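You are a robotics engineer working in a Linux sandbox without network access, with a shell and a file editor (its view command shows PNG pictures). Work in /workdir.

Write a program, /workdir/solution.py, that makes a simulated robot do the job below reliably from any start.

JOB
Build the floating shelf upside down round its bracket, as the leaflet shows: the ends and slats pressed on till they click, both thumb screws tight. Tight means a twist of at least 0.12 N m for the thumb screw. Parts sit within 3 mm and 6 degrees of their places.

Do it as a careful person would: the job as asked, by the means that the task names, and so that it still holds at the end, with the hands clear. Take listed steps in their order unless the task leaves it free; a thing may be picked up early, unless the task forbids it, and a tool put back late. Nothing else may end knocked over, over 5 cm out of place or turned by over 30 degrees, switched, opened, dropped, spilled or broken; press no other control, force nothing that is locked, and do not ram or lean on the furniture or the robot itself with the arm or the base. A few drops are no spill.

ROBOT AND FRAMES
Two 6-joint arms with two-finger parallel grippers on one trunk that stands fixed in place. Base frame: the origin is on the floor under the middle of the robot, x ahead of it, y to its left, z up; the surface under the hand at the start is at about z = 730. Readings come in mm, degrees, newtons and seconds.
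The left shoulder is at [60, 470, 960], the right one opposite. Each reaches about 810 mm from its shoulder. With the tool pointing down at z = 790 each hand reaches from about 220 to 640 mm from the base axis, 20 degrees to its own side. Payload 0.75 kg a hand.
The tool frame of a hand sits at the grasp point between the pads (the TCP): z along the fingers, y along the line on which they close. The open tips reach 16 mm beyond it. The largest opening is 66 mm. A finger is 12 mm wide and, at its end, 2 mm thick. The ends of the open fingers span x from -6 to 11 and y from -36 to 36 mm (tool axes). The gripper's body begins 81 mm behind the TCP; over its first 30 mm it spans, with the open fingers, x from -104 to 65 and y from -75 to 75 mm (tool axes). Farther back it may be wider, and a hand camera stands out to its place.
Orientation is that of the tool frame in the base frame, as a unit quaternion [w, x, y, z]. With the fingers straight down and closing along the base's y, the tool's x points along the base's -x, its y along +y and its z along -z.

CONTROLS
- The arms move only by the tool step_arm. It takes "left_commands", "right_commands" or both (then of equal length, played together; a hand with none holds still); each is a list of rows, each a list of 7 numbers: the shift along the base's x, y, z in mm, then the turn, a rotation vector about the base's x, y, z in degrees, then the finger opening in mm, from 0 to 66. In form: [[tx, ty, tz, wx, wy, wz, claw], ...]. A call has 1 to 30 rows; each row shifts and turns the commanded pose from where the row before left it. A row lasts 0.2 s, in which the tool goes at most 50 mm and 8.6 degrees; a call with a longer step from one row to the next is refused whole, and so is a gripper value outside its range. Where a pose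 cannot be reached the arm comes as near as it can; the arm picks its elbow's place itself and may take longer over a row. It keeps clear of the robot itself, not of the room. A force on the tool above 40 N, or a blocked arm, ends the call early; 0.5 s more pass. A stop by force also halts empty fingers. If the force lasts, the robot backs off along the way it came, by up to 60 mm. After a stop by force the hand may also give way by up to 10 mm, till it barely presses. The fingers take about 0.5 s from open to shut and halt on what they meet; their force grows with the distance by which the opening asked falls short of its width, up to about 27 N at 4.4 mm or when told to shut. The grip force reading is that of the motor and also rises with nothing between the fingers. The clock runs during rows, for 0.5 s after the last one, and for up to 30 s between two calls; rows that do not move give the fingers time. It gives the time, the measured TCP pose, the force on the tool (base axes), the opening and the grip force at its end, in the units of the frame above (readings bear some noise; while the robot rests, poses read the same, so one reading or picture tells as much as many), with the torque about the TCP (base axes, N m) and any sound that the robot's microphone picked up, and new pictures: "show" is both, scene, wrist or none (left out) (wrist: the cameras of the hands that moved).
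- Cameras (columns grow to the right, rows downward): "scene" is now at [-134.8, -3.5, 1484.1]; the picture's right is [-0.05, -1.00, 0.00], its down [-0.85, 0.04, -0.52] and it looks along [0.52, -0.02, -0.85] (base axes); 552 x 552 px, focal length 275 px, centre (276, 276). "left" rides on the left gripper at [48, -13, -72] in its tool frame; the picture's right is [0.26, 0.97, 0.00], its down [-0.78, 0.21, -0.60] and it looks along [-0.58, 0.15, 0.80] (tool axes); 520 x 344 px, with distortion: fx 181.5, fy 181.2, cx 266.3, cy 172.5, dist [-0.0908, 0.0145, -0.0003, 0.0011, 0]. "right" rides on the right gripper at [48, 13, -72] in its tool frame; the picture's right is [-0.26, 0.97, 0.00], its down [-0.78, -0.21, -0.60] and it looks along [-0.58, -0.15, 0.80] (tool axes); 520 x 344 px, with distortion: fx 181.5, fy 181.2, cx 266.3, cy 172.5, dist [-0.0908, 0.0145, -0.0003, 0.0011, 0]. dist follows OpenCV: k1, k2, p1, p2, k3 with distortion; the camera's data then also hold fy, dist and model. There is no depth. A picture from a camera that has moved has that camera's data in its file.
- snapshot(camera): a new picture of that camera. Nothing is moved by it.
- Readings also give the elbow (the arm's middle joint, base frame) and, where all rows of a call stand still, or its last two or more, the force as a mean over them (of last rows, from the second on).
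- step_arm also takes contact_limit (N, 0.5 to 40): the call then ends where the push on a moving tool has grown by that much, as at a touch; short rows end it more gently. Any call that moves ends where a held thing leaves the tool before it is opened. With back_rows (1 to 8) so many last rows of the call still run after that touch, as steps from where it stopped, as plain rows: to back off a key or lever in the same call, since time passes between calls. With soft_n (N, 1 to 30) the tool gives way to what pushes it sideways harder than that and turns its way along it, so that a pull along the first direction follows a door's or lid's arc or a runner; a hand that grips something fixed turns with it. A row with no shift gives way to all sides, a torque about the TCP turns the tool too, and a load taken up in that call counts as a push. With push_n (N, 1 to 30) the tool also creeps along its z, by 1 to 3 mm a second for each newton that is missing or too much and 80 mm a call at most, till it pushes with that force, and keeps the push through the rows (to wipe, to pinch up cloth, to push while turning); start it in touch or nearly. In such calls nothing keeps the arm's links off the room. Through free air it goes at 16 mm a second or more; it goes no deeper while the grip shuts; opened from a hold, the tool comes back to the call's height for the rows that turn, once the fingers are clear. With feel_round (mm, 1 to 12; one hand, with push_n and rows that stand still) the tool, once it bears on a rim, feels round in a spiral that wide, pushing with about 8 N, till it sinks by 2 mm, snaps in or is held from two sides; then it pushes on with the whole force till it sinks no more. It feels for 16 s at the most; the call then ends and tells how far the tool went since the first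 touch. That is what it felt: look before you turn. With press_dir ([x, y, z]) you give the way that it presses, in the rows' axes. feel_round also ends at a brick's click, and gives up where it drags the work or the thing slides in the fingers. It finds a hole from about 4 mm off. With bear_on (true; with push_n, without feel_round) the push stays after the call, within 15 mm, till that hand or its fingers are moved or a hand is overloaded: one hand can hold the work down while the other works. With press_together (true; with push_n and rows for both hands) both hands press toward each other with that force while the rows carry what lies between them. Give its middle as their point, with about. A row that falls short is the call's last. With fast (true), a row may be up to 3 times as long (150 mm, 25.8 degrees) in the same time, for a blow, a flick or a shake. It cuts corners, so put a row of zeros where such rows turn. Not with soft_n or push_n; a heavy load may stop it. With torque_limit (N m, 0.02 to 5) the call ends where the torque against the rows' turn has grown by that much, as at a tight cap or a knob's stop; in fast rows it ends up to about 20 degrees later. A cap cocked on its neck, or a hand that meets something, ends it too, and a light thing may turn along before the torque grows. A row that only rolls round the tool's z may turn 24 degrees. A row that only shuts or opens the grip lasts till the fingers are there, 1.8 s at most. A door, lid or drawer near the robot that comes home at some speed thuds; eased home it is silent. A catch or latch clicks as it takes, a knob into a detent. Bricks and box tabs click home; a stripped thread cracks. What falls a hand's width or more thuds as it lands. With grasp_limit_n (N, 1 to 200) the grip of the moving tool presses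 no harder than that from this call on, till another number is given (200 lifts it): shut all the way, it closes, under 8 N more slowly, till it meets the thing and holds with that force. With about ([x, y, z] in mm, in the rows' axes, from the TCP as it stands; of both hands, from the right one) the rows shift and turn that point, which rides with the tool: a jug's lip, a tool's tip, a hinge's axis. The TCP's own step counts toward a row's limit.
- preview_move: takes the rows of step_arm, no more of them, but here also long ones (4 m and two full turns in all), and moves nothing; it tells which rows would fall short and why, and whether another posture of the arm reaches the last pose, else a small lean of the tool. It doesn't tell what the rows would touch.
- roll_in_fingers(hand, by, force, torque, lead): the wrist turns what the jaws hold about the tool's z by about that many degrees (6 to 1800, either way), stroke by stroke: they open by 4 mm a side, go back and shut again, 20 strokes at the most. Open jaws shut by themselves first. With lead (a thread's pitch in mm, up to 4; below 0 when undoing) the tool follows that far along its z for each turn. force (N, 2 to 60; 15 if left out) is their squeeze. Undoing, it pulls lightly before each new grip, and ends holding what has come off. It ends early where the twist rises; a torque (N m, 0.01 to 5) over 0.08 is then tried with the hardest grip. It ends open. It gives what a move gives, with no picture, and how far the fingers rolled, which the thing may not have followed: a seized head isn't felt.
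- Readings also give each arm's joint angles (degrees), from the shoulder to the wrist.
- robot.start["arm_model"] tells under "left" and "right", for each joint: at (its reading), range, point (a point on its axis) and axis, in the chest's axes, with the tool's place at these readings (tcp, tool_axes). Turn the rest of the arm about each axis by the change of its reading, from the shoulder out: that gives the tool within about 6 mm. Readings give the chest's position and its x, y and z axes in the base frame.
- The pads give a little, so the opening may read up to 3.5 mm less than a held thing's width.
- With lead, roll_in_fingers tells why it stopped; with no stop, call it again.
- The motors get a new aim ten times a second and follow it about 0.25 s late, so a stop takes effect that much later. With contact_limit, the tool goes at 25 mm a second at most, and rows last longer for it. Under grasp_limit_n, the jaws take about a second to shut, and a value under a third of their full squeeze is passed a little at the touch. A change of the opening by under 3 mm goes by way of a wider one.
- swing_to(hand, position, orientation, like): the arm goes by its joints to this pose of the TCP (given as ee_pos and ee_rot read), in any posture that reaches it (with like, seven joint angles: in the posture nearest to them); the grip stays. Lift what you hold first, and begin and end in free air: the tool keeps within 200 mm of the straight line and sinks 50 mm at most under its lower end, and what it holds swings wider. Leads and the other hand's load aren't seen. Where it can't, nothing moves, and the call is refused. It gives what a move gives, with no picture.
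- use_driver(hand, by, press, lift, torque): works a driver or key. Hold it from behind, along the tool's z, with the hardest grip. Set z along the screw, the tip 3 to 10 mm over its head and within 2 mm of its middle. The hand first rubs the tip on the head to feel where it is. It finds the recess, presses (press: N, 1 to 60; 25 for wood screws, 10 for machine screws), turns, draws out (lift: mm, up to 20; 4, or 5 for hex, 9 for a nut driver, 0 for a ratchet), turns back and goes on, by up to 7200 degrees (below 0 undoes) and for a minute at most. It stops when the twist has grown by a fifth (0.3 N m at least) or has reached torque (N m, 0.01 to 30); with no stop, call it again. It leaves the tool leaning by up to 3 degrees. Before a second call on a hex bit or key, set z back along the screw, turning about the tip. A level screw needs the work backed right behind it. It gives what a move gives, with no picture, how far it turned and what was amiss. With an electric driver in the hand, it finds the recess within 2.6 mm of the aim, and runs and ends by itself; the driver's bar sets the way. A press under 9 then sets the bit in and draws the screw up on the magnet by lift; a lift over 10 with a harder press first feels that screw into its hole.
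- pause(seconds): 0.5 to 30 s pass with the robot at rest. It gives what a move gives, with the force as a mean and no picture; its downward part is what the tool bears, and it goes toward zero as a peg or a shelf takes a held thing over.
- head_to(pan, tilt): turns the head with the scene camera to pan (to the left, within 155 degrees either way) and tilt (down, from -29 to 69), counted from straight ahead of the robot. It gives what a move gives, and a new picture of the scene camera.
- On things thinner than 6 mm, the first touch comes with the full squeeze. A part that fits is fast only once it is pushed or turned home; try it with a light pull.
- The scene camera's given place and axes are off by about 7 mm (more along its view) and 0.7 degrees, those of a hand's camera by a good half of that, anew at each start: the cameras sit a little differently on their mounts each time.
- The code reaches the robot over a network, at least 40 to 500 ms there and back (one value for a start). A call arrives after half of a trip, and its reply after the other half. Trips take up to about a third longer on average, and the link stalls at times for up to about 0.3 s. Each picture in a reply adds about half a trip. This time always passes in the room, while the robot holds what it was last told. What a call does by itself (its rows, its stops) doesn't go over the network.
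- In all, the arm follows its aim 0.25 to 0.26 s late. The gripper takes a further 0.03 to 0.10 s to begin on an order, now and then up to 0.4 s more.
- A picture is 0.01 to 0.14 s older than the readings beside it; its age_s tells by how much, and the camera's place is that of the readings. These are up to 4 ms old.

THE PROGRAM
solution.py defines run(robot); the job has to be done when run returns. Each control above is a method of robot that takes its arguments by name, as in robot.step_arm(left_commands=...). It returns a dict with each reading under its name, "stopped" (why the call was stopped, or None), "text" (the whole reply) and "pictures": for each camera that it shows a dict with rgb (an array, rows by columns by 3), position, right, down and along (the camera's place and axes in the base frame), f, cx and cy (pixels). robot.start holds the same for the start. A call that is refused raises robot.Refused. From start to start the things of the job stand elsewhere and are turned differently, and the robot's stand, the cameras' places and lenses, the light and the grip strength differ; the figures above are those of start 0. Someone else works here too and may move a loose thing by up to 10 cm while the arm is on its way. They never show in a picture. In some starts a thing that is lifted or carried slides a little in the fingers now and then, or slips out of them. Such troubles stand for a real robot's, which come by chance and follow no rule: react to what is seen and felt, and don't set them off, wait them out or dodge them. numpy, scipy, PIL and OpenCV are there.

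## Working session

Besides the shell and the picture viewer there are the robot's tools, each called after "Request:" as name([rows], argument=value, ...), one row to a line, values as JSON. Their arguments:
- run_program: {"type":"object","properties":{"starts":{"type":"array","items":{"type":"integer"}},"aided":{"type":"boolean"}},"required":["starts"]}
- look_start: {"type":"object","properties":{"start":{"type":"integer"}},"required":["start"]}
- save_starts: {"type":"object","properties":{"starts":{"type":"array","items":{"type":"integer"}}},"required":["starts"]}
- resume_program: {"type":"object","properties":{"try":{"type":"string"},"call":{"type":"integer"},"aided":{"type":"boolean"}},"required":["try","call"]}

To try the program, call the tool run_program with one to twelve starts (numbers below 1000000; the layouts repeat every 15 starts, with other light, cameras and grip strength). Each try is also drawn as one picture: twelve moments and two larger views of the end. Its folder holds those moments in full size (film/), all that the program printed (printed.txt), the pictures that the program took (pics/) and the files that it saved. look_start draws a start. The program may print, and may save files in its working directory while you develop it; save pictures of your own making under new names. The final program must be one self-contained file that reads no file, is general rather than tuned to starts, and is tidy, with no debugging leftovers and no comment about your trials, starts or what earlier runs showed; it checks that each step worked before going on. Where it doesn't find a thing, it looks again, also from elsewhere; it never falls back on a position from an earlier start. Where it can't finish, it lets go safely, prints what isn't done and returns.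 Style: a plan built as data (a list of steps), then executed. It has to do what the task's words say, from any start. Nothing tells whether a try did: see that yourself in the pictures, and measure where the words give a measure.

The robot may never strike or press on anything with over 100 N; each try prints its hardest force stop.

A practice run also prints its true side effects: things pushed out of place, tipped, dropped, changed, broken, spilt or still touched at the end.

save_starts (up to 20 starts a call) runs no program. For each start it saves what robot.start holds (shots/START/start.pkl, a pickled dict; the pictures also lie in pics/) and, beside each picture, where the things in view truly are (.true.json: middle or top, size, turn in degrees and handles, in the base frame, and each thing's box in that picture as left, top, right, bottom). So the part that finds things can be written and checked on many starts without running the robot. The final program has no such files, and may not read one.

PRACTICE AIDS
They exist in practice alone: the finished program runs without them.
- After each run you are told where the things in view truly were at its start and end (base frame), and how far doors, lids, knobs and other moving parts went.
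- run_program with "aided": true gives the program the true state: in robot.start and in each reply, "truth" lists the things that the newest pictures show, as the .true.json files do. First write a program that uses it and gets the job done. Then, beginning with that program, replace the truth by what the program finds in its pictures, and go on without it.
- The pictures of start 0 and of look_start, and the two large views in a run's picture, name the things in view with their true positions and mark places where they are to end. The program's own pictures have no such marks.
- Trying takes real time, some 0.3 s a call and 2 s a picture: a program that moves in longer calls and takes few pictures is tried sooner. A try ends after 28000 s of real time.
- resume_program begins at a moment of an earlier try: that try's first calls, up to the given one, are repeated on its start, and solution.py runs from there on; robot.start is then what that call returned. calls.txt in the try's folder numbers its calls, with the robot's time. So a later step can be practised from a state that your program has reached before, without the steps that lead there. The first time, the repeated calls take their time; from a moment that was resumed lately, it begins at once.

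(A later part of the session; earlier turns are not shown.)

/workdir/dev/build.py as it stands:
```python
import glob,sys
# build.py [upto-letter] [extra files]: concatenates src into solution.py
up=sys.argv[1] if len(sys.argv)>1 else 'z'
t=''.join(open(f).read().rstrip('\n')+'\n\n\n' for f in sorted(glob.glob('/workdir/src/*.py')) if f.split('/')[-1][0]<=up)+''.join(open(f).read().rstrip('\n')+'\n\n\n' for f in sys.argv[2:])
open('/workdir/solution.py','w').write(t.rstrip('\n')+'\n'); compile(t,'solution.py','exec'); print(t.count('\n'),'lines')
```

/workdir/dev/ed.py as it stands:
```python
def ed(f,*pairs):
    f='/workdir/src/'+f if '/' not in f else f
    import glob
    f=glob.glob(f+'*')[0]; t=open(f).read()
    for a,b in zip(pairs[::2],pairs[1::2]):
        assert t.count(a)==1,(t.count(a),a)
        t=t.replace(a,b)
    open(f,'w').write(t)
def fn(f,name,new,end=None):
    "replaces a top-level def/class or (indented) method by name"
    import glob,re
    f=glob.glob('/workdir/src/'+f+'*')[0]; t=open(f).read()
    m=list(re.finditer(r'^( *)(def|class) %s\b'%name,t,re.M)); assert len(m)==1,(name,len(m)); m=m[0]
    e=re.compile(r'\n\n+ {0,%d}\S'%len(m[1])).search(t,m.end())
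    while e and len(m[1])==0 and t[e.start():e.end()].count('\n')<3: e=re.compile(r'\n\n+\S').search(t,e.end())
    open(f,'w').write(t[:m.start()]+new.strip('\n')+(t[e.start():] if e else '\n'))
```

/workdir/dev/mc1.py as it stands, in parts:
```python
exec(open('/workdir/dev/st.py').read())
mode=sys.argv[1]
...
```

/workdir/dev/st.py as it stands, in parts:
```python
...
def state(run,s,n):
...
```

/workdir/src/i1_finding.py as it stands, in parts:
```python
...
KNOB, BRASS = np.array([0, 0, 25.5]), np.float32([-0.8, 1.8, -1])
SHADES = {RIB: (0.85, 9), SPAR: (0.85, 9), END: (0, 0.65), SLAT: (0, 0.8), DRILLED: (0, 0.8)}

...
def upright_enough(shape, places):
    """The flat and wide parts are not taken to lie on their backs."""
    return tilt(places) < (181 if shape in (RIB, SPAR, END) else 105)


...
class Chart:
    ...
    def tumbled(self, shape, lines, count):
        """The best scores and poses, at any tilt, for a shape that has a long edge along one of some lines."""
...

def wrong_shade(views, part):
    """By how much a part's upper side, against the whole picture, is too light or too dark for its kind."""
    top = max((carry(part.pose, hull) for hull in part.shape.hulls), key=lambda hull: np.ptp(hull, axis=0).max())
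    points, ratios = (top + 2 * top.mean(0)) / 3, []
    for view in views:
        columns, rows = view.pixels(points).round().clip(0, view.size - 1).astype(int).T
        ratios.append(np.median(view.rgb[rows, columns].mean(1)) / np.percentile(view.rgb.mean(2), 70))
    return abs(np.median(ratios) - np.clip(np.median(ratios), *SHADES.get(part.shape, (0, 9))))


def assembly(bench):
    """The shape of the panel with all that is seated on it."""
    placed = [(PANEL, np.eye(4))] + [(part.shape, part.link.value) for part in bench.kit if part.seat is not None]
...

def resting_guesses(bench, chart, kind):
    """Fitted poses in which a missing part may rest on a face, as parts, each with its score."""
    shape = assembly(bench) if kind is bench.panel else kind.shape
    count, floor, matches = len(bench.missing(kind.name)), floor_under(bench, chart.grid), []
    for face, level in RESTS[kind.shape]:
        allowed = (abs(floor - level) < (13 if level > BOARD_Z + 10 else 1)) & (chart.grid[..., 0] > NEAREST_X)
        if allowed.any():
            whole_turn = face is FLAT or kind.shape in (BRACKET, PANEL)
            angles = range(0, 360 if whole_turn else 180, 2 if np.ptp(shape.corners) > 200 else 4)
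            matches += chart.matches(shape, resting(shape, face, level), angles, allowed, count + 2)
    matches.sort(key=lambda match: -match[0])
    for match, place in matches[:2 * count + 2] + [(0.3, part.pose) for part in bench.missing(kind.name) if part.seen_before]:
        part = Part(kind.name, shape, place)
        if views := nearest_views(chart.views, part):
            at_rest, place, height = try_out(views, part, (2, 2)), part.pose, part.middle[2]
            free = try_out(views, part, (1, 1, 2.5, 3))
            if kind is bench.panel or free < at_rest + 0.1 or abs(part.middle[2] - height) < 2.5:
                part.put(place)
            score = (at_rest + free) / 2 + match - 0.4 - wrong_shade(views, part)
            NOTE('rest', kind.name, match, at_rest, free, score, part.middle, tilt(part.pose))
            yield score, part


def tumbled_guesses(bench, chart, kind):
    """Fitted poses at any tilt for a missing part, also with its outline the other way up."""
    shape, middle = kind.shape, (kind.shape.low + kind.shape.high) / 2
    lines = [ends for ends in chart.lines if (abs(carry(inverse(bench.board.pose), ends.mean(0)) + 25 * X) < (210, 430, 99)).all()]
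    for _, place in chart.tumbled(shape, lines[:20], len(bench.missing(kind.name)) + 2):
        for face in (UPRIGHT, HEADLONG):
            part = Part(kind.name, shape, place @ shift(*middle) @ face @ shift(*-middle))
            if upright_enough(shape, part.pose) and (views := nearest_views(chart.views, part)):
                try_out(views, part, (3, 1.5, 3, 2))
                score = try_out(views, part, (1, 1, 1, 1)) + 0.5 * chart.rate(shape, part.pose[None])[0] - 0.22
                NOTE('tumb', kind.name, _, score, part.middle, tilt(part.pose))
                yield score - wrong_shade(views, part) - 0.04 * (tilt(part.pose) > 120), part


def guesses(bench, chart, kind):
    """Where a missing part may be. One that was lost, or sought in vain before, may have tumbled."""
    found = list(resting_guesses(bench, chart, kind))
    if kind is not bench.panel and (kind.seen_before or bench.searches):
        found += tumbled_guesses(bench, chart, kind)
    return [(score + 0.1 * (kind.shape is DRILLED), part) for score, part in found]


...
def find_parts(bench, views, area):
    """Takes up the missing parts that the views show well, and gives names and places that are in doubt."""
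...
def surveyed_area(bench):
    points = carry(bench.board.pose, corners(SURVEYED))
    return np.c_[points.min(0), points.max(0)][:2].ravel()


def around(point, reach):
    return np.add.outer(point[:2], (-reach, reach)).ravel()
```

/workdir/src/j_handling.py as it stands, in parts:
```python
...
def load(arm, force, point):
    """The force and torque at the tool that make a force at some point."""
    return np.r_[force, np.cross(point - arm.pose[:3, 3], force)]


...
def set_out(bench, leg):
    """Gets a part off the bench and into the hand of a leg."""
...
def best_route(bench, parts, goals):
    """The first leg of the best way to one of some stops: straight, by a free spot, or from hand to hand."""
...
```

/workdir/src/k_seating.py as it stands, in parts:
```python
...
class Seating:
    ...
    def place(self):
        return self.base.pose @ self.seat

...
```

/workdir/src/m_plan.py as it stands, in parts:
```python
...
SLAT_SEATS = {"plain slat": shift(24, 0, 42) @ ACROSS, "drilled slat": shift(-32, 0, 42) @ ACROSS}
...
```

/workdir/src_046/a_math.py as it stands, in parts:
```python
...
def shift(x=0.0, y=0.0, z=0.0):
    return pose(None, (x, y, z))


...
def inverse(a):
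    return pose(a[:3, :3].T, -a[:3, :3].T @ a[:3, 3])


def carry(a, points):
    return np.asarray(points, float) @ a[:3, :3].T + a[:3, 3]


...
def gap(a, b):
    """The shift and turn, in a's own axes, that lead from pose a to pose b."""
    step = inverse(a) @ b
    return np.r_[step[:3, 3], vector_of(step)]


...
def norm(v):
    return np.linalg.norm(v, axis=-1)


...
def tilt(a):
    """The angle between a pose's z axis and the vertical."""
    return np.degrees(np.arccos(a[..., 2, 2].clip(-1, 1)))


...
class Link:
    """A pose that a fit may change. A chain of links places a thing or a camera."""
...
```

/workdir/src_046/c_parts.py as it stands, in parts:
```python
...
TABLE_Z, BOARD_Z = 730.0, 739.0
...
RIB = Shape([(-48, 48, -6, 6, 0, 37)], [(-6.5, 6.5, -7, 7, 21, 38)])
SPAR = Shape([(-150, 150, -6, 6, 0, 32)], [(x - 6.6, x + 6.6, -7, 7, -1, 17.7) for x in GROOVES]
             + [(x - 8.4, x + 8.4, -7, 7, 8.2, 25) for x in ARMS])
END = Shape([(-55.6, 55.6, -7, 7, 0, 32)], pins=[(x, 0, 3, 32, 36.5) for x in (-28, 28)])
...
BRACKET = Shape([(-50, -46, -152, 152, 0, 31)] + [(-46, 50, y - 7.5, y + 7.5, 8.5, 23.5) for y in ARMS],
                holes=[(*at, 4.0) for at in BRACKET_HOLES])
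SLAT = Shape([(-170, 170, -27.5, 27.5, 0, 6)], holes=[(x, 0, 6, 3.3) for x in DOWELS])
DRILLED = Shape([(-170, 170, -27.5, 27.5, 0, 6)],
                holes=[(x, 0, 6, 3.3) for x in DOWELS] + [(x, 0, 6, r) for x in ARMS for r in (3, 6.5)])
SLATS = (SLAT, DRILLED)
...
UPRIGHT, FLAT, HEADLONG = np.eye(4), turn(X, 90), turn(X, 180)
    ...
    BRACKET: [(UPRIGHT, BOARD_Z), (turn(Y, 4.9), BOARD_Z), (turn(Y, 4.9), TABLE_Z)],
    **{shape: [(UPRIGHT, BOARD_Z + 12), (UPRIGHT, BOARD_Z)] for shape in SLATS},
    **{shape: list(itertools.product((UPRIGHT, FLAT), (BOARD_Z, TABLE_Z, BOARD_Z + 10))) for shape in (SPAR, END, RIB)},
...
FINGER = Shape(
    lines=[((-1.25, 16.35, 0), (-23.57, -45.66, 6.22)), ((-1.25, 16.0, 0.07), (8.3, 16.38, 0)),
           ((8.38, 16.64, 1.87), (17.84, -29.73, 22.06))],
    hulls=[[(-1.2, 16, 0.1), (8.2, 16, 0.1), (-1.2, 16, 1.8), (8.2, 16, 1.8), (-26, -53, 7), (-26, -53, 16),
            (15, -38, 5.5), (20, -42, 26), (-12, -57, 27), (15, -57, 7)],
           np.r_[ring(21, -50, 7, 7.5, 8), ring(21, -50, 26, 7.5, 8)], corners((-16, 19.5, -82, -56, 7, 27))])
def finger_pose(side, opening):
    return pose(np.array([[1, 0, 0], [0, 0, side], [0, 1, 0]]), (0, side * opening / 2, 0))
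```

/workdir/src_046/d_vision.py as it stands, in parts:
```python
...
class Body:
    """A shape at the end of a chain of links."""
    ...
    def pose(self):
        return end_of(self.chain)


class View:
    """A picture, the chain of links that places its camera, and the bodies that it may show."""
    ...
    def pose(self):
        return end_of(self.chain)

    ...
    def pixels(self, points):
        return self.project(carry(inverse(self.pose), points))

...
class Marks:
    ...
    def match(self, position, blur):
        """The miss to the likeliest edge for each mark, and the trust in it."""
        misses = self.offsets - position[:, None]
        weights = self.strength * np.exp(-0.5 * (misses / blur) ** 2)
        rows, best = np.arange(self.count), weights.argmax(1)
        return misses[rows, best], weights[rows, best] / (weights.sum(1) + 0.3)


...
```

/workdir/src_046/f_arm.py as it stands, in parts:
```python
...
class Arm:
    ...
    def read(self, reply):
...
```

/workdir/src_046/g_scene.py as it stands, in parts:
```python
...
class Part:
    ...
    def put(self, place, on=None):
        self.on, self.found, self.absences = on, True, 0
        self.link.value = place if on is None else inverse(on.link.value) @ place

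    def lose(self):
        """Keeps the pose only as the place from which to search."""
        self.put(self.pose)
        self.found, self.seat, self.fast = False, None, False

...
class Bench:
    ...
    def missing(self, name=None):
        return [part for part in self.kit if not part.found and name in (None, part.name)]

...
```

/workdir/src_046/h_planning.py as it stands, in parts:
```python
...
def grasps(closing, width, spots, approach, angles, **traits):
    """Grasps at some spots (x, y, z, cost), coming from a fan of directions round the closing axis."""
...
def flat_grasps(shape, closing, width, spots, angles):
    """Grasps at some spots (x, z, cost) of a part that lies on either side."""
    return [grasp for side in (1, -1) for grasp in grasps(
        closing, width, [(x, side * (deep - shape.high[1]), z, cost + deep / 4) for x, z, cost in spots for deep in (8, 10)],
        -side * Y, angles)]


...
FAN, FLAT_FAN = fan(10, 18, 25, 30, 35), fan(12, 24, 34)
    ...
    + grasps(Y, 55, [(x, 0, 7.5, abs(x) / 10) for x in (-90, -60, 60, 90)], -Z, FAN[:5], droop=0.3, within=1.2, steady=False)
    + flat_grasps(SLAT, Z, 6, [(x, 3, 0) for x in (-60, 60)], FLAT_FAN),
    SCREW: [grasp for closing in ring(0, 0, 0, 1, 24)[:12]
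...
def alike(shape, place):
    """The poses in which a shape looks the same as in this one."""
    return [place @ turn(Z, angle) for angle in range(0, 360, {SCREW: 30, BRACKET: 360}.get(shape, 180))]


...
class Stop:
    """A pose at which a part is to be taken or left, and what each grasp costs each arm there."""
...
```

View /workdir/pics/a.png

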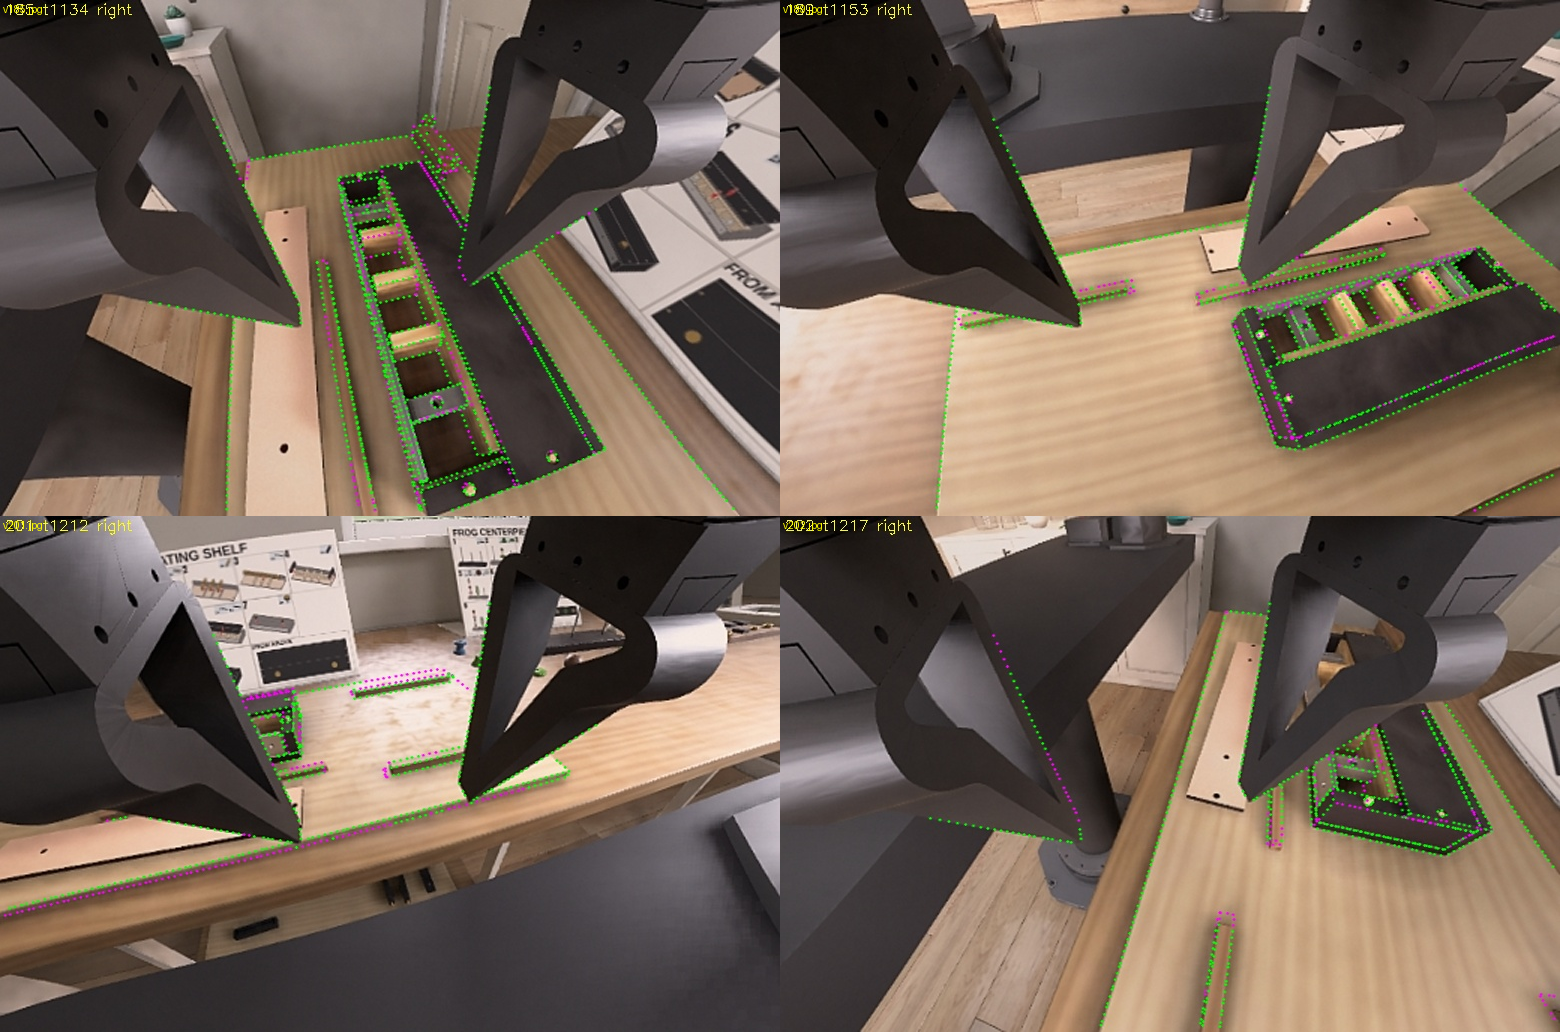

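```bash
cd /workdir && export OMP_NUM_THREADS=1 OPENBLAS_NUM_THREADS=1 && cat > dev/fnd.py <<'EOF'
import glob,re,pickle,sys,numpy as np
for d in sorted(sum([glob.glob(f'runs/{r:03d}_start*') for r in range(int(sys.argv[1]),int(sys.argv[2])+1)],[])):
    try: L=open(d+'/dev.txt').read().split('\n')
    except: continue
    begun=False; looks=[]
    for l in L:
        if 'LEG' in l: begun=True
        if (m:=re.match(r'\[(\d+) c\d+\]  look (\d+) ',l)): looks.append(int(m[2]))
        if begun and (m:=re.match(r'\[(\d+) c\d+\] found ([a-z ]+) ([\d.]+) \[(.*)\] ([\d.]+)',l)):
            P=np.array(m[4].split(),float); T=[]
            for n in looks[-14:][::-1]:
                try: t=pickle.load(open(f'{d}/v{n:03d}.pkl','rb'))['truth'] or []
                except: continue
                T+=[x for x in t if dict(end='end piece').get(m[2],m[2]) in x['name']]
            if T:
                x=min(T,key=lambda x:np.linalg.norm(P-x['centre'])); e=np.linalg.norm(P-x['centre'])
                print(m[2].split()[-1],'BAD' if e>30 else 'ok ',m[3],'t%d/%d z%d/%d'%(float(m[5]),x['tilt'],P[2],x['centre'][2]),d[5:])
EOF
python dev/fnd.py 38 47 | sort | awk '{k=$1" "$2; if(k!=p) printf "\n%s: ",k; p=k; printf "%s(%s) ",$3,$4}'
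```

```text
bracket ok: 0.53(t0/0) 0.66(t0/0) 0.67(t0/0) 0.69(t0/0) 0.69(t0/0) 0.73(t0/0) 0.76(t0/0) 0.77(t0/0) 0.79(t0/0) 
end ok: 0.58(t80/85) 0.58(t81/85) 0.62(t90/85) 0.82(t0/0) 0.84(t0/0) 0.84(t0/0) 0.88(t0/0) 0.94(t0/0) 0.96(t0/0) 
rib ok: 0.61(t0/0) 
slat BAD: 0.51(t81/180) 0.52(t52/180) 0.55(t103/180) 0.56(t88/180) 0.57(t89/180) 0.58(t90/180) 0.60(t89/180) 0.64(t0/0) 
slat ok: 0.53(t2/1) 0.59(t2/3) 0.64(t1/2) 0.69(t3/1) 0.69(t6/7) 0.70(t1/1) 0.73(t0/9) 0.73(t11/2) 0.77(t1/0) 0.78(t1/2) 0.81(t2/2) 0.81(t65/65) 0.82(t1/0) 0.85(t0/1) 0.87(t41/61) 0.88(t0/0) 0.88(t11/12) 0.89(t0/0) 0.90(t10/9) 0.92(t0/0) 0.92(t1/2) 0.94(t0/0) 0.94(t0/0) 0.97(t0/0) 1.01(t0/0) 1.10(t0/0) 
spar ok: 0.40(t0/7) 0.49(t0/7) 0.51(t88/91) 0.51(t90/91) 0.54(t0/0) 0.55(t111/114) 0.57(t0/0) 0.61(t1/2) 0.72(t0/1) 0.78(t0/0) 
```

```bash
cd /workdir && export OMP_NUM_THREADS=1 OPENBLAS_NUM_THREADS=1 && cat > /tmp/e1.py <<'EOF'
exec(open('/workdir/dev/ed.py').read())
ed('i1_','''SHADES = {RIB: (0.85, 9), SPAR: (0.85, 9), END: (0, 0.65), SLAT: (0, 0.8), DRILLED: (0, 0.8)}''',
'''PALE = (0.85, 9)
SHADES = {RIB: PALE, SPAR: PALE, END: (0, 0.65), SLAT: (0, 0.8), DRILLED: (0, 0.8)}''',
'''    """The flat and wide parts are not taken to lie on their backs."""
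    return tilt(places) < (181 if shape in (RIB, SPAR, END) else 105)''',
'''    """The bracket is not taken to lie on its back."""
    return tilt(places) < (105 if shape is BRACKET else 181)''',
'''        if allowed.any():
            whole_turn''','''        if allowed.any() and (face is not HEADLONG or may_have_tumbled(bench, kind)):
            whole_turn''',
'''                yield score - wrong_shade(views, part) - 0.04 * (tilt(part.pose) > 120), part''',
'''                on_edge = shape in SLATS and 30 < tilt(part.pose) < 150
                yield score - wrong_shade(views, part) - 0.04 * (tilt(part.pose) > 120) - 0.1 * on_edge, part''',
'''def resting_guesses(''','''def may_have_tumbled(bench, part):
    """Whether a part was lost, or was sought in vain before."""
    return part is not bench.panel and (part.seen_before or bench.searches > 0)


def resting_guesses(''',
'''    """Where a missing part may be. One that was lost, or sought in vain before, may have tumbled."""''','''    """Where a missing part may be."""''',
'''    if kind is not bench.panel and (kind.seen_before or bench.searches):''','''    if may_have_tumbled(bench, kind):''')
fn('i1_','wrong_shade','''
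def wrong_shade(views, part):
    """By how much a part, against the whole picture, is too light or too dark for its kind. A slat is pale underneath."""
    top = max((carry(part.pose, hull) for hull in part.shape.hulls), key=lambda hull: np.ptp(hull, axis=0).max())
    points, misses = (top + 2 * top.mean(0)) / 3, []
    for view in views:
        columns, rows = view.pixels(points).round().clip(0, view.size - 1).astype(int).T
        ratio = np.median(view.rgb[rows, columns].mean(1)) / np.percentile(view.rgb.mean(2), 70)
        underside = part.shape in SLATS and carry(inverse(part.pose), view.pose[:3, 3])[2] < 3
        misses.append(abs(ratio - np.clip(ratio, *PALE if underside else SHADES.get(part.shape, (0, 9)))))
    return np.median(misses)
''')
ed('c_','''    **{shape: [(UPRIGHT, BOARD_Z + 12), (UPRIGHT, BOARD_Z)] for shape in SLATS},''',
'''    **{shape: list(itertools.product((UPRIGHT, HEADLONG), (BOARD_Z + 12, BOARD_Z))) for shape in SLATS},''')
ed('h_','''    + flat_grasps(SLAT, Z, 6,''','''    + grasps(Y, 55, [(x, 0, -2, abs(x) / 30) for x in (-60, -30, 0, 30, 60)], Z, FAN[:5], droop=0.3, within=1.2)
    + flat_grasps(SLAT, Z, 6,''')
EOF
python /tmp/e1.py && python dev/build.py z dev/hooks.py && cat dev/lib.py | head -60
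```

```text
3065 lines
import glob,pickle,sys,time,os
for _f in sorted(glob.glob('/workdir/src/*.py')): exec(compile(open(_f).read(),_f,'exec'))
np.set_printoptions(precision=2,suppress=True,linewidth=190)
def camT(pic):
    u,_,v=np.linalg.svd(np.stack([pic['right'],pic['down'],pic['along']],1)); return pose(u@v,pic['position'])
def readT(st,h):
    q=st[h+'_ee_rot']; return pose(Rotation.from_quat([*q[1:],q[0]]).as_matrix(),st[h+'_ee_pos'])
def draw(view,bodies=None,s=1.2,rot=True,text='',gamma=1):
    im=cv2.resize(np.ascontiguousarray(view.rgb[...,::-1]),None,fx=s,fy=s,interpolation=cv2.INTER_CUBIC)
    if gamma!=1: im=(255*(im/255.)**gamma).astype(np.uint8)
    for m in gather([view],bodies,2,3 if s>1.5 else 4):
        hit=(m.strength*np.exp(-.5*(m.offsets/.9)**4)).max(1)
        for p,h in zip(m.pixels,hit): cv2.circle(im,tuple(np.int32(((p+.5)*s-.5)*16)),12,(0,255,0) if h>.3 else (255,0,255),-1,cv2.LINE_AA,4)
    if rot and view.rgb.shape[0]!=view.rgb.shape[1]: im=np.ascontiguousarray(im[::-1,::-1])
    cv2.putText(im,str(text),(4,14),0,.5,(0,255,255),1)
    return im
def sheet(ims,cols,name='/workdir/pics/a.png'):
    h=max(i.shape[0] for i in ims); w=max(i.shape[1] for i in ims)
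    W=np.zeros((h*((len(ims)+cols-1)//cols),w*cols,3),np.uint8)
    for k,i in enumerate(ims): W[k//cols*h:k//cols*h+i.shape[0],k%cols*w:k%cols*w+i.shape[1]]=i
    cv2.imwrite(name,W)
def survey(s): return [e for e in pickle.load(open(glob.glob(f'/workdir/runs/00[67]_start{s}/log.pkl')[0],'rb')) if 'pic' in e]
def truths(L):
    th={}
    for e in L:
        for x in e['truth'] or []: th[(x['name'],tuple(x['centre']))]=x
    return list(th.values())
def true_bodies(th):
    B=[]
    for x in th:
        c=x['centre']; n=x['name']; z=x['foot_top_z'][0]; k=None
        if x['tilt']: continue
        if 'rib' in n: k='RIB',shift(c[0],c[1],z)@turn(Z,x['yaw']+90)
        if 'spar' in n: k='SPAR',shift(c[0],c[1],z)@turn(Z,x['yaw'])
        if 'end piece' in n: k='END',shift(c[0],c[1],z)@turn(Z,x['yaw']+90)
        if 'slat' in n: k=('DRILLED' if 'drill' in n and 'DRILLED' in globals() else 'SLAT'),shift(c[0],c[1],z)@turn(Z,x['yaw'])
        if 'panel' in n: k='PANEL',shift(c[0],c[1],z)@turn(Z,x['yaw']+90)
        if 'board' in n: k='BOARD',shift(c[0],c[1],739)@turn(Z,x['yaw']+90)
        if 'bracket' in n and 'BRACKET' in globals(): k='BRACKET',shift(c[0],c[1],z)@turn(Z,x['yaw']+90)
        if 'screw' in n and 'SCREW' in globals(): k='SCREW',shift(c[0],c[1],z)
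        if k: b=Body(globals()[k[0]],[Link(k[1])]); b.name=k[0]; B.append(b)
    return B
MOUNTS=pickle.load(open('/workdir/dev/mounts.pkl','rb'))
def hand_view(e,s,B,mount=None):
    h=e['cam']; t=Link(readT(e['state'],h)); w=e['state'][h+'_gripper_width']
    v=View(e['pic'],[t,mount or Link(MOUNTS[s,h])],B+[Body(FINGER,[t,Link(finger_pose(sd,w))],1.0) for sd in (-1,1)]); v.tool=t; v.read=t.value; v.h=h; v.q=np.delete(e['state'][h+'_joint angles'],2); return v
def ortho(v,T,ur,vr,s=4,grid=10,gamma=1,text=''):
    U,W=np.meshgrid(np.arange(ur[0],ur[1],1/s),np.arange(vr[1],vr[0],-1/s)); P=carry(inverse(v.pose)@T,np.stack([U,W,0*U],-1))
    uv=v.project(P).astype(np.float32); uv[P[...,2]<10]=-9
    im=cv2.remap(np.ascontiguousarray(v.rgb[...,::-1]),uv,None,cv2.INTER_CUBIC); im=(255*(im/255.)**gamma).astype(np.uint8)
    for u in range(int(np.ceil(ur[0]/grid))*grid,int(ur[1]),grid):
        x=int(round((u-ur[0])*s)); im[::3,x]=(255,0,0) ; 
        if u%(2*grid)==0: cv2.putText(im,str(u),(x+1,im.shape[0]-3),0,.35,(0,0,255))
    for w in range(int(np.ceil(vr[0]/grid))*grid+0,int(vr[1]),grid):
        y=min(int(round((vr[1]-w)*s)),im.shape[0]-1); im[y,::3]=(255,0,0)
        if w%(2*grid)==0: cv2.putText(im,str(w),(1,y-1),0,.35,(0,0,255))
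    cv2.putText(im,str(text),(30,12),0,.45,(0,255,255))
    return im
def plot(series,w=400,h=260,title='',xr=None,yr=None,lines=True):
    im=np.full((h,w,3),255,np.uint8); X_=np.concatenate([s[0] for s in series]); Y_=np.concatenate([s[1] for s in series])
```

```bash
cd /workdir && export OMP_NUM_THREADS=1 OPENBLAS_NUM_THREADS=1 && grep -n -A12 "def load_view" dev/lib.py; cat >> dev/st.py <<'EOF'
def views_of(run,s,ns,b):
    out=[]
    for n in ns:
        e=pickle.load(open(f'/workdir/runs/{run:03d}_start{s}/v{n:03d}.pkl','rb')); t=Link(e['tool'])
        pic=dict(rgb=e['rgb'],f=e['focal'][0],fy=e['focal'][1],cx=e['centre'][0],cy=e['centre'][1],dist=e['dist'])
        v=View(pic,[t,Link(e['mount'])],b.bodies,[Body(FINGER,[t,Link(finger_pose(sd,e['width']))],1.0) for sd in (-1,1)]); v.focal,v.centre=e['focal'],e['centre']; out.append(v)
    return out
EOF
sed -n 1,45p src/d_vision.py
```

```text
75:def load_view(f):
76-    d=pickle.load(open(f,'rb')); tool=Link(d['tool']); parts=[]
77-    class A: link=tool
78-    for n,P,on in d['parts']:
79-        p=Part(n,SHAPES[n.split()[0]],P); parts.append(p)
80-        if on=='arm': p.put(P,A)
81-    fingers=[Body(FINGER,[tool,Link(finger_pose(s,d['width']))],1.0) for s in (-1,1)]
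82-    v=View(dict(rgb=d['rgb'],f=d['focal'][0],fy=d['focal'][1],cx=d['centre'][0]+.5,cy=d['centre'][1]+.5,dist=d['dist']),[tool,Link(d['mount'])],[Part('board',STOCKED if d.get('stocked') else BOARD,d['board']),Part('block',BLOCK,d.get('block',d['board']@BLOCK_PLACE))]+parts,fingers)
83-    v.tool=tool; v.parts=parts; v.held=next((p for p in parts if p.on),None); v.fingers=fingers; v.d=d
84-    return v
85-def zoom(v,box,s=4,bodies=None,text=''):
86-    im=draw(v,bodies,s=s,rot=False)[box[1]*s:box[3]*s,box[0]*s:box[2]*s]; im=np.ascontiguousarray(im[::-1,::-1]); cv2.putText(im,str(text),(4,14),0,.5,(0,255,255),1); return im
87-
# ---------------------------------------------------------------- fitting edge models to pictures

MARK_SPACING = 4.0
EDGE_WORTH = 24.0


class Body:
    """A shape at the end of a chain of links."""

    def __init__(self, shape, chain, grow=-0.1):
        self.shape, self.chain, self.grow = shape, tuple(chain), grow

    @property
    def pose(self):
        return end_of(self.chain)


class View:
    """A picture, the chain of links that places its camera, and the bodies that it may show."""

    def __init__(self, picture, chain, bodies, fingers=()):
        self.rgb, self.chain, self.fingers = picture["rgb"], tuple(chain), list(fingers)
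        self.bodies = [*bodies, *fingers]
        self.focal = np.array([picture["f"], picture.get("fy", picture["f"])])
        self.centre = np.array([picture["cx"], picture["cy"]]) - 0.5
        self.dist = np.array(picture.get("dist", np.zeros(5)), float)
        self.size = np.array(self.rgb.shape[1::-1])
        self._slopes = None

    @property
    def pose(self):
        return end_of(self.chain)

    @property
    def slopes(self):
        """Colour gradients along x and y, and the brightness against which they count."""
        if self._slopes is None:
            image = cv2.GaussianBlur(self.rgb.astype(np.float32), (0, 0), 0.6)
            scale = 1 / (cv2.GaussianBlur(image.mean(2), (0, 0), 3) + 40)
            self._slopes = (cv2.Scharr(image, -1, 1, 0) / 32, cv2.Scharr(image, -1, 0, 1) / 32, scale)
        return self._slopes

    def project(self, local):
        """The pixels of points given in the camera's frame."""
        depth = np.maximum(local[..., 2], 1.0)
```

```bash
cd /workdir && export OMP_NUM_THREADS=1 OPENBLAS_NUM_THREADS=1 && python - <<'EOF'
t=open('/workdir/dev/st.py').read()
t=t.replace("cx=e['centre'][0],cy=e['centre'][1]","cx=e['centre'][0]+.5,cy=e['centre'][1]+.5").replace("[t,Link(e['mount'])],b.bodies,","[t,Link(e['mount'])],b.bodies,").replace("; v.focal,v.centre=e['focal'],e['centre']","")
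open('/workdir/dev/st.py','w').write(t)
EOF
cat > /tmp/t1.py <<'EOF'
exec(open('/workdir/dev/st.py').read())
def say(*a): print(*a)
def NOTE(*a): print(' ',*[np.round(x,2) if not isinstance(x,str) else x for x in a])
for ns,area in (([184,185,186],None),(range(187,200),1)):
    b=state(47,223,186); p=b.drilled; p.put(shift(440,-150,850)); p.lose(); print([q.name for q in b.missing()])
    t=time.process_time(); print(find_parts(b,views_of(47,223,ns,b),surveyed_area(b) if area else around(p.middle,260)),time.process_time()-t)
p.found=True
goals=[Stop(b,p,b.panel.pose@e,True,7) for e in alike(DRILLED,SLAT_SEATS['drilled slat'])]
t=time.process_time(); leg=best_route(b,[p],goals); print(leg.cost,leg.arm and leg.arm.hand,leg.start,time.process_time()-t)
set_out(b,leg); print(leg.goal.place[:3,3],gap(np.eye(4),leg.grasp.pose))
EOF
timeout 500 python /tmp/t1.py
```

```text
['drilled slat']
  rest drilled slat 0.4 0.89 0.9 0.89 [348.09 -29.53 742.  ] 180.0
  rest drilled slat 0.39 0.7 0.7 0.06 [348.15 -29.54 742.  ] 0.0
  rest drilled slat 0.34 0.68 0.7 0.63 [346.17 -59.27 742.  ] 180.0
  rest drilled slat 0.33 0.7 0.71 0.63 [344.16 -92.08 742.  ] 180.0
  rest drilled slat 0.3 0.15 0.17 0.06 [ 440.02 -148.75  853.  ] 0.0
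  tumb drilled slat 0.42 0.87 [348.2  -29.18 742.28] 179.59
  tumb drilled slat 0.42 0.64 [348.19 -29.45 742.08] 0.67
  tumb drilled slat 0.42 0.88 [348.05 -29.35 742.05] 179.49
  tumb drilled slat 0.42 0.64 [348.15 -29.39 742.13] 0.65
  tumb drilled slat 0.41 0.87 [348.17 -29.53 742.27] 179.53
  tumb drilled slat 0.41 0.65 [348.15 -29.12 741.96] 0.9
found drilled slat 0.9934336570337052 [348.09 -29.53 742.  ] 179.99990857044892
[] 6.024427125
['drilled slat']
  rest drilled slat 0.59 0.81 0.85 1.02 [348.69 -29.58 742.  ] 180.0
  rest drilled slat 0.51 0.72 0.73 0.19 [348.64 -29.54 742.  ] 0.0
  rest drilled slat 0.38 0.4 0.84 0.6 [348.72 -29.65 743.82] 179.47
  rest drilled slat 0.35 0.57 0.6 0.53 [347.07 -54.96 742.  ] 180.0
  rest drilled slat 0.3 0.1 0.1 -0.0 [ 441.57 -148.21  853.  ] 0.0
  tumb drilled slat 0.17 0.7 [348.73 -29.62 742.86] 179.78
  tumb drilled slat 0.17 0.58 [348.66 -29.62 742.59] 0.24
  tumb drilled slat 0.17 0.23 [ 264.58 -248.2   759.39] 111.21
  tumb drilled slat 0.17 0.17 [ 264.49 -248.54  759.6 ] 68.91
  tumb drilled slat 0.17 0.7 [348.73 -29.58 742.9 ] 179.78
  tumb drilled slat 0.17 0.57 [348.68 -29.59 742.5 ] 0.18
found drilled slat 1.120840563440093 [348.69 -29.58 742.  ] 179.99990857044892
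[] 10.836068449999999
15.733725959035672 left <x.Passing object at 0x7f2f108a5550> 21.397679220999997
[ 38.79  44.26 100.45 121.3   83.79  77.51] [ -39.3    27.54  101.93 -108.8    50.41   87.44] 19.533615112304688
[327.58  14.47 739.  ] [  3.5   0.   18.5   0.  180.    0. ]
```

```bash
cd /workdir && export OMP_NUM_THREADS=1 OPENBLAS_NUM_THREADS=1 && cat dev/sum.py | head -40; python dev/sum.py 47 220 221 224 214 | cut -c1-400 | head -90
```

```text
import sys,glob,re
# sum.py RUN [starts] : compact story of each try
for d in sorted(glob.glob(f'/workdir/runs/{int(sys.argv[1]):03d}_start*'),key=lambda d:int(d.split('start')[-1])):
    s=int(d.split('start')[-1])
    if len(sys.argv)>2 and str(s) not in sys.argv[2:]: continue
    L=open(d+'/dev.txt').read().split('\n'); out=[]; n=0
    for l in L:
        m=re.match(r'\[(\d+) c(\d+)\] +(\S+) ?(.*)',l)
        if not m:
            if 'Error' in l: out.append('!!'+l[:150])
            continue
        t,c,k,r=m.groups()
        if k=='look': n=int(r.split()[0])
        if k=='STEP':
            w=r.split(); out.append({'find':'F','slide':'P' if 'panel' in r else 'B','set':'r' if 'rib in' in r else 'S','press':'e' if ' end ' in r else 's','put':'t','tighten':'T','stand':'Z','make':'C','line':'L','push':'U'}[w[0]]+t)
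        if k in('TROUBLE','TROUBLE2','CRASH','ABSENT'): out.append('\n    <<%s t%s v%d %s>>'%(k,t,n,r[-110:].strip()))
        if k=='END': out.append('END%s %s'%(t,r))
    print(s,'L%d'%(s%15),*out)
    print('    =>',open(d+'/printed.txt').read().strip().split('\n')[-1][:150] if glob.glob(d+'/printed.txt') else 'running')
214 L4 F0 F44 
    <<TROUBLE t206 v37 find the parts not found: end>> F220 P257 r349 r465 r518 S567 
    <<TROUBLE t620 v101 set the spar across the ribs the spar has shifted in the fingers>> 
    <<TROUBLE2 t621 v101 pped: stopped in row 1 (right hand): the held thing left the tool; the commanded pose is now the measured one>> C636 F648 S669 S825 S960 B1017 
    <<TROUBLE t1045 v159 pped: stopped in row 1 (right hand): the held thing left the tool; the commanded pose is now the measured one>> C1059 F1073 B1090 L1229 S1242 s1296 S1319 
    <<TROUBLE t1396 v217 pped: stopped in row 6 (right hand): the held thing left the tool; the commanded pose is now the measured one>> C1405 F1417 L1435 S1452 s1550 U1594 t1652 T1700 t1844 T1896 END2036 cpu 274.46
    => The shelf is built, and both thumb screws are tight.
220 L10 F0 F43 P178 r261 r367 r424 S476 S538 
    <<TROUBLE t563 v95 set the right end on its dowels the end has shifted in the fingers>> C591 S606 S715 B766 
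    <<TROUBLE t910 v153 slide the bracket through the spar the bracket's arms did not go through the windows>> C939 B953 L1034 S1050 s1100 S1123 
    <<TROUBLE t1143 v198 pped: stopped in row 9 (right hand): the held thing left the tool; the commanded pose is now the measured one>> C1151 F1165 L1189 S1211 s1270 t1296 T1397 t1526 T1581 END1720 cpu 185.85
    => The shelf is built, and both thumb screws are tight.
221 L11 F0 F42 
    <<TROUBLE t196 v40 find the parts not found: thumb screw>> F209 P336 r370 r469 r522 S569 S634 S765 B812 L889 S903 s953 S994 s1047 t1066 T1176 t1301 T1352 END1486 cpu 181.29
    => The shelf is built, and both thumb screws are tight.
224 L14 F0 F48 Z178 
    <<TROUBLE t187 v32 stand the thumb screws safely the thumb screw is not where it was>> C201 F217 P256 r405 r546 r607 S661 S728 S839 B894 L1018 S1031 
    <<TROUBLE t1059 v165 pped: stopped in row 4 (right hand): the held thing left the tool; the commanded pose is now the measured one>> C1069 F1084 L1107 S1132 s1190 S1219 s1282 t1302 T1357 t1511 T1567 END1718 cpu 151.24
    => The shelf is built, and both thumb screws are tight.
```

```bash
cd /workdir && export OMP_NUM_THREADS=1 OPENBLAS_NUM_THREADS=1 && cat dev/w.sh; dev/w.sh 47 220 538 592 190; echo; dev/w.sh 47 220 766 912 190 | grep -v "look"
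```

```text
#!/bin/bash
# w.sh RUN START t0 t1 [width]
awk -F'[][ ]' -v a=$3 -v b=$4 '/^\[/{on=($2>=a && $2<=b)} on' /workdir/runs/$(printf %03d $1)_start$2/dev.txt | sed 's/np.float64//g; s/-0\. /0 /g; s/\. / /g; s/\.\]/]/g; s/ c[0-9]*\]/]/; s/\(0\.[0-9][0-9]\)[0-9]*/\1/g' | cut -c1-${5:-200}
[538]  look 90 l 0.2s [-0.1 0.8 -0.1 0 0 0] P0.70/256 B0.43/137 panel:0.70/256[0.4 0.5 0 0 0 -0.1] E[-3.3 1.9 0] t0.0/0
[538]  look 91 l 0.2s [-0.2 0.3 -0.3 0 0 0] P0.70/258 B0.46/141 spar:0.92/126[-0.5 0.6 -1.6 0.3 -0.7 -0.1] E[-2.7 2.7 -1.6] t0.7/0
[538] FINAL spar [-0.46 0.62 -1.6 0.34 -0.66 -0.14] high 0.17 ((0.91), 126)
[538] STEP set the right end on its dowels
[538] LEG end 4.90 left Stop [20 0 28 179 0 -16] [357.55 -14.44 739] 90.00
[549]  look 92 l 0.1s [-0.1 -0.3 0.6 0.2 0 0.1] P0.81/138 B0.63/197 end:0.73/101[0.2 0.4 0 0 0 0.3] E[-4.8 1.4 -0.8] t0.0/0
[553]  look 93 l 0.1s [-0.2 -0.2 0.2 0.1 -0.1 0] P0.73/127 B0.63/76 end:0.82/123[-0.1 -0.2 0 0 0 -0] E[-4.6 1.7 -0.8] t0.0/0
[555]  look 94 l 0.1s [0 0.1 0.2 0 0 -0.1] P0.82/133 B0.87/69 end:0.70/153[-0.1 -0.1 0 0 0 -0.1] E[-4.5 1.8 -0.8] t0.0/0
[560] at end [-0.01 -0.45 0.08 0.15 -0.03 0.15]
[561] width 12.70 33.30
[563]  look 95 l 0.2s [-0.1 0 -0.2 0 0 0] P0.74/209 B0.94/79 end:0.21/149[0.4 -0.3 -0.4 -0.4 -0.4 -0.1] E[-3.1 1.4 18.6] t0.6/0
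[563] TROUBLE set the right end on its dowels the end has shifted in the fingers 
[570]  look 96 l 0.2s [-0.1 0.1 -0.3 0 -0.1 -0] P0.72/302 B0.73/72 end:0.30/128[-3.1 0.3 -4 -0.1 -0.3 0.2] E[0.5 0.4 14.8] t0.3/0
[572]  look 97 l 0.2s [0.1 0 0.4 0 0 -0] P0.81/188 B0.95/78 end:0.31/130[-0.2 -0.2 0.4 0.1 0.7 0.2] E[-0.6 0.4 14.8] t0.8/0
[575]  look 98 l 0.2s [-0.1 -0.1 0.3 0 -0.1 -0] P0.86/159 B0.70/82 end:0.79/116[5.5 0.1 -14.2 0.3 -1 -0.7] E[-5 1.5 0.8] t1.2/1
[576]  look 99 l 0.2s [0 0.1 0.3 -0.1 -0.1 0] P0.82/174 B0.88/76 end:0.81/115[0 0.1 -0.1 0.1 0.3 -0.1] E[-5.3 1.2 0.1] t0.2/0
[587]  look 100 l 0.1s [0.1 0.1 -0.3 0.1 0 0.1] P0.73/139 B0.85/73 end:0.66/138[-0.2 -0.3 0 0 0 0.8] E[-4.6 1.8 -0.8] t0.0/0
[591] STEP make sure of the panel's place

[766] FINAL end [0.2 -0.54 0.48 -0.17 0.3 0.03] high 0.79 ((0.68), 162)
[766] STEP slide the bracket through the spar
[766] LEG bracket 2.07 right Stop [-48 -25 26 -122 -122 -11] [470.23 -31.19 749.3] -0.05
[789] at bracket [0.5 0.7 -0.52 0.17 -0.03 -0.18]
[790] width 3.30 33.50
[814] bracket 0 [-0.07 -4.94] [-53.83 1.23 6.43 0.53 3.76 1.29] b(431,-56,770)y-88t5 p(489,-31,763)y-88t0
[832] bracket 0 [1.3 -3.28] [-52.54 -0.38 3.17 0.88 4.76 1.23] b(432,-59,768)y-87t5 p(490,-31,763)y-88t0
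[851] bracket 0 [0.83 -2.5] [-52.26 0.83 4.77 0.41 4.15 0.88] b(434,-60,769)y-87t5 p(492,-31,763)y-87t0
[870] bracket 0 [0.19 -2.44] [-52.52 0.14 4 0.41 4.06 0.7] b(437,-62,769)y-85t4 p(494,-31,763)y-86t0
[889] bracket 0 [0.12 -1.72] [-52.16 0.28 4.48 0.89 3.86 0.51] b(440,-64,770)y-84t4 p(496,-31,763)y-85t0
[908] bracket 0 [-0.35 -1.54] [-52.4 3.32 2.83 0.33 4.27 0.32] b(443,-64,769)y-83t5 p(499,-31,763)y-83t0
[910] TROUBLE slide the bracket through the spar the bracket's arms did not go through the windows 
```

```bash
cd /workdir && export OMP_NUM_THREADS=1 OPENBLAS_NUM_THREADS=1 && dev/w.sh 47 224 120 256 190; echo; dev/w.sh 47 214 567 670 190;  echo; dev/w.sh 47 214 1017 1046 190
```

```text
[123]  look 23 r 0.1s [-0.2 -0.1 -0.1 0 0 0.1] P0.00/0 B0.62/341 
[128]  look 24 r 0.2s [0.4 0.3 1 0.1 -0.2 0.1] P0.82/154 B0.52/208 
[133]  look 25 r 0.1s [-0.1 -0.1 0.1 -0.1 0 -0.2] P0.00/0 B0.55/218 
[140]  look 26 r 0.1s [-0.1 -0.7 -0.5 0.1 0 0.2] P0.97/8 B0.63/138 
[144]  look 27 r 0.1s [1.6 0.2 1 0.1 -0.3 0.1] P0.85/188 B0.44/209 
[153]  look 28 r 0.1s [0.1 0.2 0.1 0 -0.1 0] P0.00/0 B0.64/175 
[153] screw [614.03 -483.19 814] [(0.19, 0, None), (0.05, 165, None), (0.05, 116, None), (0.01, 99, None), (0.01, 101, None), (-0.0, 125, None), (-0.01, 115, None)]
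[165]  look 29 l 0.1s [-0.1 0.1 -0.2 -0.1 0 0.1] P0.85/76 B0.77/43 
[169]  look 30 l 0.1s [-0.1 -0.4 -0.4 0.1 -0.1 -0] P0.83/118 B0.86/72 
[178]  look 31 l 0.2s [0.5 0.1 0.1 0.2 0 -0] P0.90/87 B0.78/284 
[178] screw [561.53 216.81 760] [(0.65, 0, None), (0.77, 13, None), (0.77, 12, None), (0.77, 13, None), (0.76, 13, None), (0.76, 13, None), (0.77, 13, None)]
[178] STEP stand the thumb screws safely
[178] LEG thumb screw 3.17 left Stop [0 1 41 -83 144 11] [577.37 250.94 743] -90.75
[187]  look 32 l 0.1s [-0.5 0.5 0 -0.1 0.1 0] P0.85/231 B0.62/94 thumb screw:0.28/29[5.7 0.6 2.5 0.9 -0.6 -1.3] E[68.2 -57.8 10.9] t13.1/66 ABS:thum1
[187] TROUBLE stand the thumb screws safely the thumb screw is not where it was 
[201] STEP make sure of the panel's place
[207]  look 33 r 0.1s [0 0.6 -0.2 -0.1 0 0.2] P0.90/399 B0.58/177 
[213]  look 34 r 0.1s [0.2 0.2 -0.4 0 -0.1 0.3] P0.79/421 B0.52/105 
[217]  look 35 r 0.1s [-0.2 -0.1 -0.2 0 0.2 0.2] P0.77/404 B0.74/148 
[217] confirm [0.35 0.3 0.53 0.53 0.4 0.82 0.82 0.59 0.51 0.51 0.37 0.27 0.3]
[217] STEP find the parts
[226]  look 36 l 0.1s [0.3 0 -0.6 -0.1 0.2 -0.1] P0.84/199 B0.64/142 
[231]  look 37 l 0.1s [0 -0.1 0.3 -0.2 0 -0.1] P0.83/429 B0.91/45 
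[236]  look 38 l 0.1s [0.1 -0.5 -0.2 0.1 0 -0] P0.81/307 B0.74/172 
[243]  look 39 l 0.1s [0.1 -0.3 0.5 -0.1 0.1 0.1] P0.86/48 B0.48/61 
[247]  look 40 l 0.1s [-0.1 -0.3 -0.2 0 0 0] P0.00/0 B0.89/65 
[256]  look 41 l 0.1s [0.4 -0.3 0 0.2 -0.1 -0] P0.81/227 B0.69/134 
[256] screw [499.67 282.72 754] [(0.16, 0, None), (0.69, 65, None), (0.51, 114, None), (0.67, 66, None), (0.52, 113, None), (0.64, 63, None), (0.47, 73, None)]
[256] STEP slide the panel within reach of both hands
[256] targets [10.2 10 9.9 9.8 9.7 9.5 9.4 9.5 9.6 9.8 10.1 10.5 10.9 12.8 13.2 13.6 14 14.1 14.3]
[256] LEG end 2.21 left Stop [27 0 27 0 -170 -0] [401.53 229.14 739] -0.56

[567]  look 96 l 0.2s [-0.3 -0.2 0.5 -0.1 0.2 -0] P0.63/430 B0.43/143 panel:0.63/430[1.6 -1.6 0 0 0 -0] E[2.1 3.8 0] t0.0/0
[567]  look 97 l 0.2s [-0.1 0.1 -0.1 -0.1 0.1 -0.1] P0.67/434 B0.45/143 rib:0.67/118[0.2 0 -0.1 0.2 0.5 -0.1] E[1.8 4.9 0.4] t0.5/0
[567] FINAL rib [0.19 -0.02 -0.11 0.21 0.5 -0.13] high 0.32 ((0.66), 118)
[567] STEP set the spar across the ribs
[567] LEG spar 21.58 left Passing [-36 0 26 178 0 28] [593.17 165.72 739] -76.01
[597]  look 98 r 0.1s [0.5 0.2 -0.6 0 0.2 -0.1] P0.73/183 B0.54/341 spar:0.76/216[-0.8 -4.7 3.4 0.2 -0.2 0.6] E[3.2 4.2 1.3] t91.3/90
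[603]  look 99 r 0.1s [-0.7 -0.2 -0.7 0.1 0 -0.1] P0.78/50 B0.25/184 spar:0.80/188[-0.5 -0.3 -0.3 0 0 -0.2] E[3.6 4.7 1] t91.3/90
[606]  look 100 r 0.1s [0.2 0.2 -0.4 0 0 -0.1] P0.73/26 B0.23/165 spar:0.79/265[0 -0.2 0.1 -0.1 0 -0.1] E[3.5 4.6 0.9] t91.1/90
[616] at spar [1.62 -2.89 0.33 0.31 0.06 -0.09]
[617] width 30.90 32.10
[620]  look 101 r 0.2s [-0.2 -0.4 -0.3 0 0.1 0] P0.77/186 B0.54/170 spar:0.14/114[0.2 0.2 -1 0 -0.7 -0.1] E[-0.3 10.9 52.8] t91.4/114
[620] TROUBLE set the spar across the ribs the spar has shifted in the fingers 
[621]  >> step_arm stopped in row 1 (right hand): the held thing left the tool; the commanded pose is now the measured one
[621] TROUBLE2 the left arm was stopped: stopped in row 1 (right hand): the held thing left the tool; the commanded pose is now the measured one 
[636] STEP make sure of the panel's place
[639]  look 102 r 0.1s [-0.4 -0.4 -0.4 0.1 0.1 0.1] P0.63/292 B0.44/301 
[643]  look 103 r 0.1s [-0.2 0.2 -0.6 -0.1 0.3 0] P0.62/284 B0.42/152 
[648]  look 104 r 0.1s [-0.2 0.3 -0.2 0 0 0] P0.54/323 B0.46/222 
[648] confirm [0.32 0.23 0.46 0.46 0.31 0.66 0.66 0.38 0.38 0.38 0.24 0.15 0.2]
[648] STEP find the parts
[660]  look 105 l 0.1s [0.6 -0.3 0.8 -0.1 0 0.3] P0.69/105 B0.35/267 
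[665]  look 106 l 0.1s [0.2 -0.3 0.1 0.1 -0.1 0.2] P0.90/54 B0.42/293 
[669]  look 107 l 0.1s [0.6 -0.2 0.4 0.1 0.1 0.1] P0.00/0 B0.32/60 
[669] found spar 0.55 [292.42 224.32 744.65] 111.87
[669] STEP set the spar across the ribs
[669] LEG spar 26.00 right Passing [93 0 25 0 -150 -0] [589.78 -26.25 739] -91.01

[1017]  look 154 l 0.4s [0.3 0.2 0.2 -0.1 0.3 -0.1] P0.59/299 B0.34/61 panel:0.59/299[0.5 -0.9 0 0 0 -0.4] E[1.4 3.2 0] t0.0/0
[1017]  look 155 l 0.2s [0.3 0.2 -0.2 -0.1 0.2 -0] P0.59/301 B0.37/57 end:0.73/145[-0.2 0.1 0.2 -0.2 -1.2 -0.2] E[2.6 3.2 -0.6] t1.3/0
[1017] FINAL end [-0.2 0.11 0.15 -0.2 -1.24 -0.15] high 1.37 ((0.73), 145)
[1017] STEP slide the bracket through the spar
[1017] LEG bracket 1.99 right Stop [-48 -25 26 -122 -122 -11] [484.46 -40.36 749.3] -1.60
[1029]  look 156 r 0.2s [0 0.1 -0.6 0 0.1 -0] P0.69/210 B0.57/327 bracket:0.74/152[0.1 0.3 0 0 0 -0.2] E[1.4 4.2 0.5] t0.0/0
[1033]  look 157 r 0.2s [-0.1 0.3 -0.1 0 -0.1 0.1] P0.77/119 B0.64/228 bracket:0.79/225[-0.4 -0.2 0 0 0 -0.2] E[0.9 4 0.5] t0.0/0
[1035]  look 158 r 0.2s [-0.1 -0.3 -0.1 0 0 0] P0.76/163 B0.58/208 bracket:0.63/212[-0.2 0 0 0 0 -0.3] E[0.8 4 0.5] t0.0/0
[1040] at bracket [1.18 0.07 -0.5 -0.02 0.06 -0.06]
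[1041] width 3.60 32.30
[1044]  look 159 r 0.2s [0.2 0.3 0 -0.1 0.1 0.1] P0.76/229 B0.58/186 bracket:0.46/140[0.5 -7.4 2.7 -5.8 -1.4 -0.3] E[5.1 -0.7 60] t6.2/0
[1045]  >> step_arm stopped in row 1 (right hand): the held thing left the tool; the commanded pose is now the measured one
[1045] TROUBLE slide the bracket through the spar the right arm was stopped: stopped in row 1 (right hand): the held thing left the tool; the commanded pose is now the measured one 
```

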